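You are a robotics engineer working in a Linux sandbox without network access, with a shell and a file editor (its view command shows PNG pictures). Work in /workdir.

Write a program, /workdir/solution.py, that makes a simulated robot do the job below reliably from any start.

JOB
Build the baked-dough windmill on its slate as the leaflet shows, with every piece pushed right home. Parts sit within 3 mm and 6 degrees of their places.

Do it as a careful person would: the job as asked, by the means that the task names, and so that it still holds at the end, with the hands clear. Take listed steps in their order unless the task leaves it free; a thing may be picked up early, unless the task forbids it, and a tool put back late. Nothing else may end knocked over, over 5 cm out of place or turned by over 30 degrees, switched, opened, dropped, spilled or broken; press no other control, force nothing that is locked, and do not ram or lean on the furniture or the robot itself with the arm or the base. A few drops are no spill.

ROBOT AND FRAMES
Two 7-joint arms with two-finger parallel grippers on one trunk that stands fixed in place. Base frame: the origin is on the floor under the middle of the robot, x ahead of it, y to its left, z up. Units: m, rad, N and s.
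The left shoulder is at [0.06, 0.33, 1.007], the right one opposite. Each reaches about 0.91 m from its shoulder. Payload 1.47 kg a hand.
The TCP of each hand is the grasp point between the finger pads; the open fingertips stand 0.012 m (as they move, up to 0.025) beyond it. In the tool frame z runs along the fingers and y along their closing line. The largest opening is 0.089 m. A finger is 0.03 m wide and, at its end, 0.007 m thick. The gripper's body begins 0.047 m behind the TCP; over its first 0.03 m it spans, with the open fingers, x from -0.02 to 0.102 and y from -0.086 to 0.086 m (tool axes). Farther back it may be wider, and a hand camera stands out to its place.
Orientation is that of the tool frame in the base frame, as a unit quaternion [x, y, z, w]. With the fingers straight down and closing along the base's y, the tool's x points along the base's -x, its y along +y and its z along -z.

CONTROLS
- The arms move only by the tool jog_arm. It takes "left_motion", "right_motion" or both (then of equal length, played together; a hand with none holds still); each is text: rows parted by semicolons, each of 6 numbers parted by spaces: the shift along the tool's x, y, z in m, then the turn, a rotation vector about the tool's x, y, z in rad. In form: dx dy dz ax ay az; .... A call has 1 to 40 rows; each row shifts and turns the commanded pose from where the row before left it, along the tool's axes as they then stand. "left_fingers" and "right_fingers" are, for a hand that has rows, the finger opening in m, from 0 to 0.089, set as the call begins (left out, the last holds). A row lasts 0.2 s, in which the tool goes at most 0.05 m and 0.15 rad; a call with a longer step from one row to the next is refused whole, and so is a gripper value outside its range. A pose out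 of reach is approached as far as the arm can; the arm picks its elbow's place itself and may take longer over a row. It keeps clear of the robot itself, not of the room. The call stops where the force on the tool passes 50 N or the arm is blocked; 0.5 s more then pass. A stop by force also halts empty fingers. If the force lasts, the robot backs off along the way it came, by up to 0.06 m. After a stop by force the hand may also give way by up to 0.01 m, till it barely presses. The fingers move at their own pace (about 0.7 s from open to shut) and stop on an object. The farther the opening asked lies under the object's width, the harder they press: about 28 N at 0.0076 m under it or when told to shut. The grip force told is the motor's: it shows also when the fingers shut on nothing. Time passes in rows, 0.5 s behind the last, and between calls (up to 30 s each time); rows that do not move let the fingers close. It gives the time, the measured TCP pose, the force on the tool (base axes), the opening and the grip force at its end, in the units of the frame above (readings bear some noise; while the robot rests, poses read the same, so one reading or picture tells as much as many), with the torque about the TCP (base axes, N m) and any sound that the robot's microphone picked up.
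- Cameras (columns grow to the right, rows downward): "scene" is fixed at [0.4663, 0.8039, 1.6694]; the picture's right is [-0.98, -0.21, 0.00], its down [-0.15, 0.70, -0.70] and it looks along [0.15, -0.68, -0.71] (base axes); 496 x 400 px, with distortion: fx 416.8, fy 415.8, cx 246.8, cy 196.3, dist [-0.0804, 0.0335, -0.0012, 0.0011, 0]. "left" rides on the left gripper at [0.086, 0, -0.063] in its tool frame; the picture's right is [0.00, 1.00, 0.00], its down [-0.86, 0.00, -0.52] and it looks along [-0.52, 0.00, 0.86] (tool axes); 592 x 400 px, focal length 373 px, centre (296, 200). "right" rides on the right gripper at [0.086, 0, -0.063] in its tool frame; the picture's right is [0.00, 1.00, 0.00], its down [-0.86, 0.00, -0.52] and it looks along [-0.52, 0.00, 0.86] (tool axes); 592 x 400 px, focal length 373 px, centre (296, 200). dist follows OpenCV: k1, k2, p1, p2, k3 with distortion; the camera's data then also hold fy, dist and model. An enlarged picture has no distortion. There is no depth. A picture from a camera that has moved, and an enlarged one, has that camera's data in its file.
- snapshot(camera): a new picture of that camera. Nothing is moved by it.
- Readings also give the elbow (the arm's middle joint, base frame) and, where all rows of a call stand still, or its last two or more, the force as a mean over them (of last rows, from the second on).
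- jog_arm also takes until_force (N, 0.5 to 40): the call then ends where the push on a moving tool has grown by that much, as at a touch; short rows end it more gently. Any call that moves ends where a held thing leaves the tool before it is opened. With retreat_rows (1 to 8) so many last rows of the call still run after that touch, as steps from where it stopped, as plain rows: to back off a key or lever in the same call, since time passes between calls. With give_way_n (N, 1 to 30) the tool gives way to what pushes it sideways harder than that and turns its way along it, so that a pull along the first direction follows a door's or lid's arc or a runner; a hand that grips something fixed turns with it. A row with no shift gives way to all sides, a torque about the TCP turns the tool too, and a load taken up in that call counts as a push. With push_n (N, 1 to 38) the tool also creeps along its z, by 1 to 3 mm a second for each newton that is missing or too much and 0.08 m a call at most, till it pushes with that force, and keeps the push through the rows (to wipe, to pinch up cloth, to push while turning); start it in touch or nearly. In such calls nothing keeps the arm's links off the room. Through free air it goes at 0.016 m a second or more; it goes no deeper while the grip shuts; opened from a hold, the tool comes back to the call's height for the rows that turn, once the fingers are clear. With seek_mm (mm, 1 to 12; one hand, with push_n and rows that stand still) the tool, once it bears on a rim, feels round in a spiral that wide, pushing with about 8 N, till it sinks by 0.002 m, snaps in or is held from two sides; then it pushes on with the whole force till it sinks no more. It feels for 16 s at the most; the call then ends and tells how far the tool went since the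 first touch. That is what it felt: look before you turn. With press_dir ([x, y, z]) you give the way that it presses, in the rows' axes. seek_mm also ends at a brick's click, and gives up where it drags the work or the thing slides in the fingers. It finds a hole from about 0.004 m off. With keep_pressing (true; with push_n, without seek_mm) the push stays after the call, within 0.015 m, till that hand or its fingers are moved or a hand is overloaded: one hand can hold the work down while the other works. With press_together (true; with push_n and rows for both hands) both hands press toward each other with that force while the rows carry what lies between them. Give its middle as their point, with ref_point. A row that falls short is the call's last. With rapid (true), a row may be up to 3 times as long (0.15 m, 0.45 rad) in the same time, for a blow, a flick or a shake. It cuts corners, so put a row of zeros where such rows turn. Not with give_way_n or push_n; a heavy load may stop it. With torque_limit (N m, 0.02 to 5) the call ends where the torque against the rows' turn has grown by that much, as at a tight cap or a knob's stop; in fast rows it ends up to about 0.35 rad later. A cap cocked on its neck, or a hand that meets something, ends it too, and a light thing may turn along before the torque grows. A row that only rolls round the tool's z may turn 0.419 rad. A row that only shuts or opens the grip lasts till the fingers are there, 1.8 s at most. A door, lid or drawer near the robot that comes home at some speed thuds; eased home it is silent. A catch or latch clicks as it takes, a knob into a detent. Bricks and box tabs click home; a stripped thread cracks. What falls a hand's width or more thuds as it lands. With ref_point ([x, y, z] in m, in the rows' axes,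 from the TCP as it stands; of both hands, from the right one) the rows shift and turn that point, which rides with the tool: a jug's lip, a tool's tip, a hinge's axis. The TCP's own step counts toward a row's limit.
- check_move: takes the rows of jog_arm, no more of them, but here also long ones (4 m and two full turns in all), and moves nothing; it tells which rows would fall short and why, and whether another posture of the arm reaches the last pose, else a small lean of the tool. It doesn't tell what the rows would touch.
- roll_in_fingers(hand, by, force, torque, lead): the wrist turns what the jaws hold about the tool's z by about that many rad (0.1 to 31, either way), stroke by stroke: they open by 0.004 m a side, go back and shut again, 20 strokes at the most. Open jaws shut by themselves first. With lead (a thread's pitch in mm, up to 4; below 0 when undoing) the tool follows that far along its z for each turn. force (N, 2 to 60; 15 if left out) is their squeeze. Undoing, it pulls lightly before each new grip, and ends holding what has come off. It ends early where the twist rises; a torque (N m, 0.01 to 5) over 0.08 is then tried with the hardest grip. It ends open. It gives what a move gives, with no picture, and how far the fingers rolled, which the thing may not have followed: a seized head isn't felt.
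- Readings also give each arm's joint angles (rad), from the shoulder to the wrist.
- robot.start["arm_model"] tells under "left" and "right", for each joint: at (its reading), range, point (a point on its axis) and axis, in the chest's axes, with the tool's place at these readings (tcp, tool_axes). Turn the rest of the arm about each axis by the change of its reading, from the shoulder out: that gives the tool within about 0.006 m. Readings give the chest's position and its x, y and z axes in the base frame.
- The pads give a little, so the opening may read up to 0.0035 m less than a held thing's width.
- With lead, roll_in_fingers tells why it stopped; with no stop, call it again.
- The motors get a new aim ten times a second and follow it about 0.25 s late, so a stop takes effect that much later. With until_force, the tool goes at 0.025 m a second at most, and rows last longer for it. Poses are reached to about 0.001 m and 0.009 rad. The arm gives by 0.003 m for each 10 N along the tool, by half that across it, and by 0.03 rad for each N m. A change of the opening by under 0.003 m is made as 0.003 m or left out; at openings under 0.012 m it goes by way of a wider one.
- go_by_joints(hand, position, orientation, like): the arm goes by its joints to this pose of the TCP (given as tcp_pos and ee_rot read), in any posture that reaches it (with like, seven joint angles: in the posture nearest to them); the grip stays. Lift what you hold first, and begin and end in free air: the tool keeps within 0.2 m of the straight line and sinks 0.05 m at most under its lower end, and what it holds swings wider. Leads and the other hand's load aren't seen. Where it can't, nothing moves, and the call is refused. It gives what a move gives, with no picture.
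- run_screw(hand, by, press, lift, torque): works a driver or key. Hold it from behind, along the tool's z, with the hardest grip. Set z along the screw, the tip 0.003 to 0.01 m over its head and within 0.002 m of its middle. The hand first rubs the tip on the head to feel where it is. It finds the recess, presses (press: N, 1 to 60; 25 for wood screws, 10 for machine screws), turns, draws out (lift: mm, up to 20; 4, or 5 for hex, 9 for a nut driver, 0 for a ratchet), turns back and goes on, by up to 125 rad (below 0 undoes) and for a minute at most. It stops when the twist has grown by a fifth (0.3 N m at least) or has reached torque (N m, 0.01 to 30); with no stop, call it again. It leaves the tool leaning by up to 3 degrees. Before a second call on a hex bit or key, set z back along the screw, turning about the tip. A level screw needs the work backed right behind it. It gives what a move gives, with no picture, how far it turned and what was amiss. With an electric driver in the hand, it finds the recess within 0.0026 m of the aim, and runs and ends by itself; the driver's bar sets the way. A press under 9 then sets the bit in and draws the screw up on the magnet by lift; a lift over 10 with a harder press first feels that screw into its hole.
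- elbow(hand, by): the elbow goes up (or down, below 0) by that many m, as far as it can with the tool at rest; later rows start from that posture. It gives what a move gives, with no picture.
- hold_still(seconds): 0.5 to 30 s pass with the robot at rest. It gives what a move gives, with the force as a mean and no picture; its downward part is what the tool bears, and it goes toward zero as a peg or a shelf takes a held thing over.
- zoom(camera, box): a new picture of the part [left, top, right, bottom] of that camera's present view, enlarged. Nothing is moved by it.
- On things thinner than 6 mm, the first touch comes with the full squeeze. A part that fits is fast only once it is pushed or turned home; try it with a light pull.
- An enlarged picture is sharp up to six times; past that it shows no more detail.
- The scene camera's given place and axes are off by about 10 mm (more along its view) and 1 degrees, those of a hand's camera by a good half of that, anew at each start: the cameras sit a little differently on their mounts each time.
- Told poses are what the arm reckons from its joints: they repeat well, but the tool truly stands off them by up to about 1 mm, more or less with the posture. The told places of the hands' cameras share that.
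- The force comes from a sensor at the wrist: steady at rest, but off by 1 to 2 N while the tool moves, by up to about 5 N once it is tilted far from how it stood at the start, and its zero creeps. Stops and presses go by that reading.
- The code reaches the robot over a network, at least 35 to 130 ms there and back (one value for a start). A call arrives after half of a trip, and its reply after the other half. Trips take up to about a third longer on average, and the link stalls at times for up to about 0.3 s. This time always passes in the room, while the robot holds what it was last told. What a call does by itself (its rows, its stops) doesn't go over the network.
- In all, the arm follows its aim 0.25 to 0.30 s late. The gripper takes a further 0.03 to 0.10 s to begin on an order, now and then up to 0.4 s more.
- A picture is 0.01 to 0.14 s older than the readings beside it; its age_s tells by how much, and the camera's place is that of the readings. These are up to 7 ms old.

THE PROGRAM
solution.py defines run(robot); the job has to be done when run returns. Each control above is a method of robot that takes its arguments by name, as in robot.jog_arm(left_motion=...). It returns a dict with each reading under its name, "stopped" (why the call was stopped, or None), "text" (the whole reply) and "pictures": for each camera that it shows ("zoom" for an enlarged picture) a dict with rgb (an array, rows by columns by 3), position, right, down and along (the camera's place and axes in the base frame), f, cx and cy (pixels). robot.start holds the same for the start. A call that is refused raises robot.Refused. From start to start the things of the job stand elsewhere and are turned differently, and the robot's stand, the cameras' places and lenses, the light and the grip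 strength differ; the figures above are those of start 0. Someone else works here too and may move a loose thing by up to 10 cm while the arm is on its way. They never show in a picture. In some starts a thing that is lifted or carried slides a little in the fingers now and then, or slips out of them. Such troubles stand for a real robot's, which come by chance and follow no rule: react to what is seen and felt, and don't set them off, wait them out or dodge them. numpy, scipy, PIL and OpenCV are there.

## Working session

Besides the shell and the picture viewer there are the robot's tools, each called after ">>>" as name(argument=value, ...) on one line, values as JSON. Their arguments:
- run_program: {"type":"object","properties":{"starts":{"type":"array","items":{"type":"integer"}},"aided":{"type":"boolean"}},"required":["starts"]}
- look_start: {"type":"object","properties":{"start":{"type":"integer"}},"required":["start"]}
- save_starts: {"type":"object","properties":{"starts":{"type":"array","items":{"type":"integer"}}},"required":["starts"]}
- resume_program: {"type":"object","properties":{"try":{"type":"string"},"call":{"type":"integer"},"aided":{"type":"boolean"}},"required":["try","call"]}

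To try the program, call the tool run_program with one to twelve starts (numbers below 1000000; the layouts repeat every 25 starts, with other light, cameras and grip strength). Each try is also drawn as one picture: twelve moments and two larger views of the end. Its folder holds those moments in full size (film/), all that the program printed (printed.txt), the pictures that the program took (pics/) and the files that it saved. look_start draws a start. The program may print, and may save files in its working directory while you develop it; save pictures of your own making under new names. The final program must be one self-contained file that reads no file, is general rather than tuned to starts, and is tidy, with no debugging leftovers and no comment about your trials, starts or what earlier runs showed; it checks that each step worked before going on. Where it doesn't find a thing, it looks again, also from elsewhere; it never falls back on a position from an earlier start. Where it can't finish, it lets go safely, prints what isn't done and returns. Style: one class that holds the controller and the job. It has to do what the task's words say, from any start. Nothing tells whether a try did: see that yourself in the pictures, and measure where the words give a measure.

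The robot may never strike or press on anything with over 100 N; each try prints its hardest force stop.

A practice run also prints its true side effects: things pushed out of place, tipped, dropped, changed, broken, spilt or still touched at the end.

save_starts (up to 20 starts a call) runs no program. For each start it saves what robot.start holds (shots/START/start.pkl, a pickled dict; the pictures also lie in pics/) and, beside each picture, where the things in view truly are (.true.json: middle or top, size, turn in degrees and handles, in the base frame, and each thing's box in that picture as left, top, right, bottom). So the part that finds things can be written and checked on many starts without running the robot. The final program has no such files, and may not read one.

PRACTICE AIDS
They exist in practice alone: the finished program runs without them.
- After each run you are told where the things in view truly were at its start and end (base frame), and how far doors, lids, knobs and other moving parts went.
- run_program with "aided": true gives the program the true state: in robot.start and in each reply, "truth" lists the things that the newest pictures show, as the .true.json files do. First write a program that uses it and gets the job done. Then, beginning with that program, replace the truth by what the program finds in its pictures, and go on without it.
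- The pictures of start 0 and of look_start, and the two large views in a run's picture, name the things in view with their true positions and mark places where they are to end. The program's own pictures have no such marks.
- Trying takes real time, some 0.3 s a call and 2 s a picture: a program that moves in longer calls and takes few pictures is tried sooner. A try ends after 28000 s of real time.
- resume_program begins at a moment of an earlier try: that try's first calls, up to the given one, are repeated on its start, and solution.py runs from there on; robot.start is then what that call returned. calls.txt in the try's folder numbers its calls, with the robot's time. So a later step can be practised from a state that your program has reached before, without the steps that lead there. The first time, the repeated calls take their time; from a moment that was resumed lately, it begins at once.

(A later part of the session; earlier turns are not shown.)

```bash
cd /workdir && wc -l src/*.py dev/hooks.py
```

```text
   214 src/a_geom.py
    77 src/b_arm.py
   138 src/c_parts.py
   199 src/d_sight.py
   221 src/e_hunt.py
   139 src/f_plan.py
   983 src/g_main.py
   139 dev/hooks.py
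  2110 total
```

```bash
cd /workdir && sed -n 1,330p src/g_main.py
```

```text
# ---------------------------------------------------------------- the job

HANDS = ('left', 'right')
OTHER = {'left': 'right', 'right': 'left'}
SIDE = {'left': 1, 'right': -1}
PARKED = {hand: pose([0.36, 0.5 * side, 1.08], Z * side * 25 * DEG) @ spin(Y, -20) @ spin(X, 180) for hand, side in SIDE.items()}
ABOVE_ALL = TABLE + 0.1
HOVER = 18 * MM
LIFT = 30 * MM
FOUND = 0.3
CLEAR = 0.48
TRIES = 10
TIPPING = 0.9
UPRIGHT = 1.5 * MM
SWEEP = 0.165
IN_SLOTS = 66 * MM
FLAT = np.array([5 * MM, 5 * MM, 0.25 * MM, 0.003, 0.003, 0.3])
NEARLY = np.array([1.5 * MM, 1.5 * MM, 0.25 * MM, 0.005, 0.005, 0.03])
FREE = np.array([5 * MM, 5 * MM, 2 * MM, 0.2, 0.2, 0.3])
IN_HAND = np.array([1.5 * MM, 0.4 * MM, 1.5 * MM, 0.008, 0.012, 0.015])
SLID = np.array([5 * MM, 0.3 * MM, 5 * MM, 0.01, 0.15, 0.02])
MISTOLD = np.array([2.5 * MM, 2.5 * MM, 2 * MM, 0.004, 0.004, 0.007])
SEATED = np.array([MM, MM, 0.3 * MM, 0.003, 0.003, 0.02])
HUNG = np.array([1.5 * MM, 1.5 * MM, 1.5 * MM, 0.015, 0.015, 0.015])
LOOSE = np.array([3 * MM, 3 * MM, 3 * MM, 0.015, 0.015, 0.03])
DITHER = 0.7 * MM * np.array([0 * X, 1.5 * Z, X - 1.5 * Z, -X, Y, -Y])
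PLAINEST_FIRST = ('gallery deck', 'dark sail', 'roof', 'large storey', 'medium storey', 'small storey', 'light sail', 'two-window wall',
                  'door wall', 'one-window wall', 'picket fence', 'wheat sheaf', 'axle', 'hub cap', 'flour sack', 'doorstep', 'finial')


class Windmill:
    """Drives both arms and builds the mill. A step that goes wrong raises RuntimeError and is tried anew."""

    def __init__(self, robot):
        self.robot, self.now = robot, robot.start
        self.arms = {hand: arm_model(robot.start, hand) for hand in HANDS}
        self.lenses = {hand: SimpleNamespace(mount=np.eye(4), shift=np.zeros(3), dough=USUAL_DOUGH, focal=robot.start['pictures'][hand]['f'])
                       for hand in HANDS}
        self.kit = kit()
        self.base, self.rack, self.board = self.thing('base'), self.thing('rack'), self.thing('board')
        self.pieces = [self.thing(name) for name, *_ in leaflet()]
        self.built, self.reserved = [self.base], np.zeros((0, 2))

    def thing(self, name):
        kind = self.kit.get(name)
        return SimpleNamespace(name=name, kind=kind, form=kind and kind.form, frame=None, mark=0, studied=False, hand=None, grasp=None, width=None, seat=None)

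    # ------------------------------------------------------------ the room

    def things(self, *but):
        return [t for t in (self.board, self.rack, self.base, *self.pieces) if t.frame is not None and not any(t is b for b in but)]

    def supports(self):
        return [t for t in (self.board, self.rack, self.base) if t.frame is not None]

    def load(self, hand):
        return next((t for t in self.pieces if t.hand == hand), None)

    def middle(self, thing):
        return apply(thing.frame, thing.form.middle)

    def cloud(self, *but):
        return np.vstack([np.zeros((0, 3))] + [apply(t.frame, t.form.cloud) for t in self.things(*but)])

    def screens(self, *but):
        """What may hide a thing from a camera."""
        return [(t.form, t.frame, -0.7 * MM if t is self.board or t is self.rack or t is self.base else MM) for t in self.things(*but)]

    def ground(self, spots):
        """The height of the table, board, rack or base at spots."""
        heights = np.full(spots.shape[:-1], TABLE)
        for top in self.supports():
            half = top.form.corners.max(axis=0)[:2] - 2 * MM
            over = np.all(np.abs((spots - top.frame[:2, 3]) @ top.frame[:2, :2]) < half, axis=-1)
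            heights = np.where(over, np.maximum(heights, top.frame[2, 3]), heights)
        return heights

    def back(self):
        """How far ahead the leaflet's stand may begin."""
        return max([apply(t.frame, t.form.corners)[:, 0].max() for t in self.supports()], default=0.8) + 15 * MM

    def headroom(self, form, frame):
        """The room that a shape leaves to the ground (counted twice) and to the leaning leaflet."""
        corners = apply(frame, form.corners)
        return min(2 * (corners[:, 2] - self.ground(corners[:, :2])).min(), (self.back() + 0.27 * (corners[:, 2] - TABLE) - corners[:, 0]).min())

    # ------------------------------------------------------------ moving

    def tool(self, hand):
        return pose(self.now[hand + '_tcp_pos'] + self.lenses[hand].shift, Rotation.from_quat(self.now[hand + '_ee_rot']).as_rotvec())

    def angles(self, hand):
        return np.array([self.now[hand + '_joint angles']])

    def opening(self, hand):
        return self.now[hand + '_opening']

    def move(self, hand, path=(), opening=None, rest=2, **options):
        """Leads a hand through poses, one a row; tells whether it got to their end without a stop."""
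        poses = [self.tool(hand), *path]
        poses = np.array(poses + poses[-1:] * rest)
        steps = inv(poses[:-1]) @ poses[1:]
        rows = [' '.join(f'{value:.6f}' for value in row) for row in np.column_stack([steps[:, :3, 3], turn_of(steps)])]
        if opening is not None:
            options[hand + '_fingers'] = float(np.clip(opening, 0, 0.089))
        for first in range(0, len(rows), 40):
            self.now = self.robot.jog_arm(**{hand + '_motion': '; '.join(rows[first:first + 40])}, **options)
            if self.now['stopped']:
                break
        load = self.load(hand)
        if load:
            load.frame = self.tool(hand) @ load.grasp
            if not self.gripping(hand):
                load.hand, place = None, self.middle(load)
                load.frame = shifted(load.frame, Z * (self.ground(place[:2]) + 0.01 - place[2]))
                self.lose(load, 'slipped out')
        return not self.now['stopped']

    def glide(self, hand, goal, stride=0.02, **options):
        return self.move(hand, straight(self.tool(hand), goal, stride), **options)

    def gripping(self, hand):
        return self.now[hand + '_finger_force'] > 2

    def room_at(self, hand, tools, opening):
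        """For each tool pose in turn: the clearance of the hand with its load, and their lowest point."""
        load, spans = self.load(hand), [round(value / MM) for value in (self.opening(hand), opening or self.opening(hand))]
        cloud = self.cloud(load)
        for tool in tools:
            bodies = [(gripper(max(spans), min(spans)), tool)] + ([(load.form, tool @ load.grasp)] if load else [])
            yield (min(min(nearness(*body, cloud), self.headroom(*body)) for body in bodies),
                   min(apply(frame, form.corners)[:, 2].min() for form, frame in bodies))

    def apart(self, hand, postures):
        """Which postures keep an arm well away from the other."""
        other = limbs(self.arms[OTHER[hand]], self.angles(OTHER[hand]))[0]
        return length(limbs(self.arms[hand], postures)[:, :, None] - other).min(axis=(1, 2)) > 0.17

    def ways(self, hand, goal, opening):
        """Paths to a pose that keep clear of all things, the shortest first: straight, or up, across and down."""
        arm, ends = self.arms[hand], (self.tool(hand), goal)
        rooms = [room for room, _ in self.room_at(hand, ends, opening)]
        if length((goal - ends[0])[:3, 3]) < 0.08 and length(turn_of(inv(ends[0]) @ goal)) < 0.5:
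            if all(room > min(*rooms, 0.02) - 2 * MM for room, _ in self.room_at(hand, straight(*ends, 0.01), opening)):
                yield straight(*ends)
        shifts = np.array([(-back, 0, up) for up in (0, 0.03, 0.06, 0.1, 0.15, 0.2, 0.26) for back in (0, 0.05, 0.12)])
        vias = [shifted(end, shifts) for end in ends]
        reached = [np.flatnonzero(np.isfinite(effort(arm, via)) | (length(shifts) == 0)) for via in vias]

        @lru_cache(maxsize=None)
        def open_exit(end, index):
            path = straight(ends[end], vias[end][index], 0.012)
            needs = np.minimum(0.02, min(rooms[end], 3 * MM) - MM + 0.25 * length((path - ends[end])[:, :3, 3]))
            found = list(self.room_at(hand, path, opening))
            return all(room > need for (room, _), need in zip(found, needs)) and found[-1][0] > 0.02 and found[-1][1] > ABOVE_ALL

        for first, last in sorted(product(*reached), key=lambda pair: np.abs(shifts[list(pair)]).sum()):
            if open_exit(0, first) and open_exit(1, last):
                across = swing(arm, vias[0][first], vias[1][last])
                fine = np.vstack([straight(a, b, 0.02) for a, b in zip(across, across[1:])] + [across[:1]])
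                if all(room > 0.02 and low > ABOVE_ALL - 0.01 for room, low in self.room_at(hand, fine[RANDOM.permutation(len(fine))], opening)):
                    yield np.vstack([straight(ends[0], vias[0][first]), [vias[0][first]], across, [vias[1][last]], straight(vias[1][last], goal, 0.025)])

    def reach(self, hand, goal, opening=None):
        """Takes a hand to a pose if there is a way; tells whether there was."""
        for path in islice(self.ways(hand, goal, opening), 8):
            postures = postures_along(self.arms[hand], self.angles(hand), path)
            if postures is not None and self.apart(hand, postures).all():
                if not self.move(hand, path, opening) or length((self.tool(hand) - goal)[:3, 3]) > 0.015:
                    raise RuntimeError(f'the {hand} arm was held up on its way')
                return True
        return False

    def travel(self, hand, goal, opening=None):
        if not self.reach(hand, goal, opening):
            self.park(OTHER[hand])
            self.park(hand)
            if not self.reach(hand, goal, opening):
                raise RuntimeError(f'there is no way for the {hand} hand')

    def drift(self, hand):
        return np.abs(posture(self.arms[hand], self.tool(hand)[None])[0] - self.angles(hand)).max()

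    def park(self, hand):
        """Takes a hand out of the way, with its elbow up."""
        goal = PARKED[hand]
        away = length((self.tool(hand) - goal)[:3, 3]) > 0.02
        if away and self.base.frame is not None and self.reach(hand, goal):
            away = False
        elif away and self.tool(hand)[2, 3] < 1:
            self.glide(hand, shifted(self.tool(hand), [-0.03, 0, 1.03 - self.tool(hand)[2, 3]]))
        if away or self.drift(hand) > 0.2:
            self.now = self.robot.go_by_joints(hand=hand, position=(goal[:3, 3] - self.lenses[hand].shift).tolist(),
                                               like=posture(self.arms[hand], goal[None])[0][0].tolist(),
                                               orientation=Rotation.from_matrix(goal[:3, :3]).as_quat().tolist())

    # ------------------------------------------------------------ looking

    def look(self, hand, target=None, field=0.1):
        """A picture from a hand; with a target, enlarged to about that field (m from top to bottom) around it."""
        lens, whole = self.lenses[hand], np.array([592, 400])
        if target is None:
            picture = self.robot.snapshot(camera=hand)['pictures'][hand]
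        else:
            point = apply(inv(self.tool(hand) @ CAMERA @ lens.mount), target)
            half = whole * np.clip(field * lens.focal / point[2] / whole[1], 0.17, 1) / 2
            centre = np.clip(whole / 2 + lens.focal * point[:2] / point[2], half, whole - half)
            picture = self.robot.zoom(camera=hand, box=np.rint([*(centre - half), *(centre + half)]).astype(int).tolist())['pictures']['zoom']
        view = view_of(picture, hand, self.tool(hand)[:3, 3], self.opening(hand), self.lenses)
        view.screens.append((gripper(*[round(self.opening(OTHER[hand]) / MM)] * 2), self.tool(OTHER[hand]), 2 * MM))
        return view

    def aim(self, hand, points, distance, costs, wrist=None, but=()):
        """Brings a hand's camera to see points, from the cheapest direction that is free; tells whether there was one."""
        arm, target = self.arms[hand], np.mean(points, axis=0)
        ways = np.flatnonzero(costs < 3.5)
        tools = viewpoints(target, SPHERE[ways], distance)
        flat = tools.reshape(-1, 4, 4)
        postures, _ = posture(arm, flat)
        turning = 0.1 * np.abs(postures - self.angles(hand)).sum(axis=1) if wrist is None else 1.5 * np.abs(postures[:, 6] - wrist)
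        fit = (apply(flat, gripper(89, 89).corners)[..., 2].min(axis=1) > ABOVE_ALL + 0.005) & self.apart(hand, postures)
        totals = np.where(fit, effort(arm, flat) + turning, np.inf).reshape(len(ways), -1) + costs[ways, None]
        screens = self.screens(*but) + [(gripper(*[round(self.opening(OTHER[hand]) / MM)] * 2), self.tool(OTHER[hand]), 0)]
        for row, way in zip(totals, SPHERE[ways]):
            if row.min() < totals.min() + 4:
                row += 4 * np.mean(np.any([hides(form, apply(inv(frame), points), apply(inv(frame), target - distance * way), margin)
                                           for form, frame, margin in screens], axis=0))
        order = np.argsort(totals, axis=None)[:min(400, np.isfinite(totals).sum())]
        clear = (tool for tool, (room, _) in zip(flat[order], self.room_at(hand, flat[order], 0.089)) if room > 0.025)
        return any(self.reach(hand, tool, None if self.load(hand) else 0.089) for tool in islice(clear, 0, 40, 8))

    def overview(self, hand, target, heading=0, slant=0, distance=0.33, wrist=0):
        """A list of one picture of a place, or of none where the hand cannot get it in view."""
        return [self.look(hand)] if self.aim(hand, [target], distance, slanting(heading, slant), wrist, self.things()) else []

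    def find_base(self):
        """Finds the base in a picture from high up. Its slots look much the same turned about, so it is tried that way too."""
        kind, spread = self.base.kind, [8 * MM, 8 * MM, 10 * MM, 0.015, 0.015, 0.1]
        twins = [np.eye(4), spin(Z, 180), pose(2 * TOWER) @ spin(Z, 180), pose(2 * TOWER)]
        for hand, target in (('left', (0.64, 0.03)), ('right', (0.64, -0.1)), ('left', (0.55, 0.25)), ('right', (0.55, -0.3))):
            self.park(OTHER[hand])
            views = [] if self.load(hand) else self.overview(hand, np.array([*target, TABLE]), distance=0.48)
            if views:
                spots = spots_within(np.subtract(target, 0.25), np.add(target, 0.25), grain(kind.form)).reshape(-1, 2)
                frames = lying(kind.form, headings(kind, np.eye(4)), likely_spots(views, kind.form, spots, on_board, []), on_board)
                best = search(views, kind, frames, spread, [])[0][1]
                mark, frame = max((search(views, kind, (best @ twin)[None], spread, [])[0] for twin in twins), key=lambda fit: fit[0])
                if mark > 0.2:
                    return self.base_at(levelled(frame, TABLE + 0.034))
        raise RuntimeError('the base is not to be seen')

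    def check_base(self):
        """Takes the place of the base anew, looking far and wide if it is not about where it was."""
        hand = 'right' if self.load('left') else 'left'
        for lost in (False, True):
            if lost:
                self.find_base()
            self.park(OTHER[hand])
            views = [view for heading in (-70, 70) for view in self.overview(hand, self.base.frame[:3, 3], heading, 20)]
            frame, self.base.mark, _ = refine(views, self.base.form, self.base.frame, FLAT, (24, 12, 8, 5, 3, 2), self.screens(self.base))
            if self.base.mark > FOUND:
                return self.base_at(levelled(frame, self.base.frame[2, 3]))
        raise RuntimeError('the base does not look as it should')

    def base_at(self, frame):
        """Notes a new pose of the base, and takes what is built on it along."""
        for thing in self.built[1:]:
            thing.frame = frame @ inv(self.base.frame) @ thing.frame
        self.base.frame = frame

    def calibrate(self, hand):
        """Finds from the base and the fingers how a camera truly sits and how it shows the dough."""
        start, form, lens = self.base.frame, self.base.form, self.lenses[hand]
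        views = [view for wrist in (-1.3, 0, 1.3) for view in self.overview(hand, start[:3, 3], distance=0.31, wrist=wrist)]
        spread = np.concatenate([[8 * MM] * 3, [0.015] * 3, [10 * MM, 10 * MM, 2 * MM, 0.002, 0.002, 0.05], *[[0.5 * MM] * 3 + [0.001] * 3] * len(views)])

        def placing(numbers):
            back, frame = inv(pose(numbers[:3], numbers[3:6])), nudged(start, start[:3, 3], numbers[6:12])
            slips = numbers[12:].reshape(-1, 2, 3)
            return [back @ inv(view.told @ pose(*slip)) @ frame for view, slip in zip(views, slips)] + [back @ inv(CAMERA)] * len(views)

        numbers, frame = np.zeros(len(spread)), start
        for reaches, own in (((32, 12, 8, 6), []), ((5, 3, 2), []), ((8, 6, 4, 3), views), ((2, 1.5), views)):
            seen = [sighting(view, form, frame, view.screens) for view in views]
            numbers = adjust(seen + [finger_sighting(view) for view in own], placing, spread, reaches, numbers)
            lens.mount, frame = pose(numbers[:3], numbers[3:6]), nudged(start, start[:3, 3], numbers[6:12])
        self.base.mark = agreement(seen, placing(numbers))[0]
        if len(views) < 2 or self.base.mark < FOUND:
            lens.mount = np.eye(4)
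            raise RuntimeError(f'the {hand} camera does not show the base where it should be')
        lens.dough = np.median(np.vstack([rgb[colours == 'brown'] for rgb, colours in (colours_seen(v, form, frame, []) for v in views)]), axis=0)
        if hand == HANDS[0]:
            self.base_at(levelled(frame, start[2, 3]))
        lens.shift = (self.base.frame - frame)[:3, 3]
        views[1].told = shifted(views[1].told, lens.shift)
        return views[1:2]

    def scan(self, hand):
        """Pictures of a hand's half of the board, from above and from aslant."""
        side, views = SIDE[hand], []
        for back, out, heading, slant in ((0.19, 0.08, 0, 0), (0.1, 0.3, 60, 45), (0, 0.31, 0, 0), (0.18, 0.35, 0, 0), (0.12, 0.27, -70, 45)):
            views += self.overview(hand, self.base.frame[:3, 3] + [-back, out * side, -0.02], heading * side, slant)
        self.park(hand)
        return views

    def survey(self):
        """Calibrates both cameras and finds everything."""
        views = []
        for hand in HANDS:
            self.park(hand)
        self.find_base()
        for hand in HANDS:
            views += self.calibrate(hand) + self.scan(hand)
        self.board.form, self.board.frame = find_board(views, self.base.frame[:2, 3], TABLE + 0.012)
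        self.find_rack(views)
        self.find_pieces(views)
        self.tell_apart(*self.pieces[:2])

    def find_rack(self, views):
        kind, spots = self.rack.kind, self.spots(grain(self.rack.form))
        self.rack.frame = None
        spots = spots[np.all([np.isclose(self.ground(spots + 0.08 * way), on_board(spots)) for way in SPHERE[240:260, :2]], axis=0)]
        frames = lying(kind.form, headings(kind, np.eye(4)), spots, on_board)
        self.rack.frame = levelled(search(views, kind, frames, FLAT, self.screens() + [(self.base.form, self.base.frame, MM)])[0][1], TABLE + 0.026)

    def find_pieces(self, views):
        for thing in sorted(self.pieces, key=lambda t: PLAINEST_FIRST.index(t.name)):
            usual = {'doorstep': thing.kind.stances, 'axle': [upright(X)]}.get(thing.name, [np.eye(4)])
```

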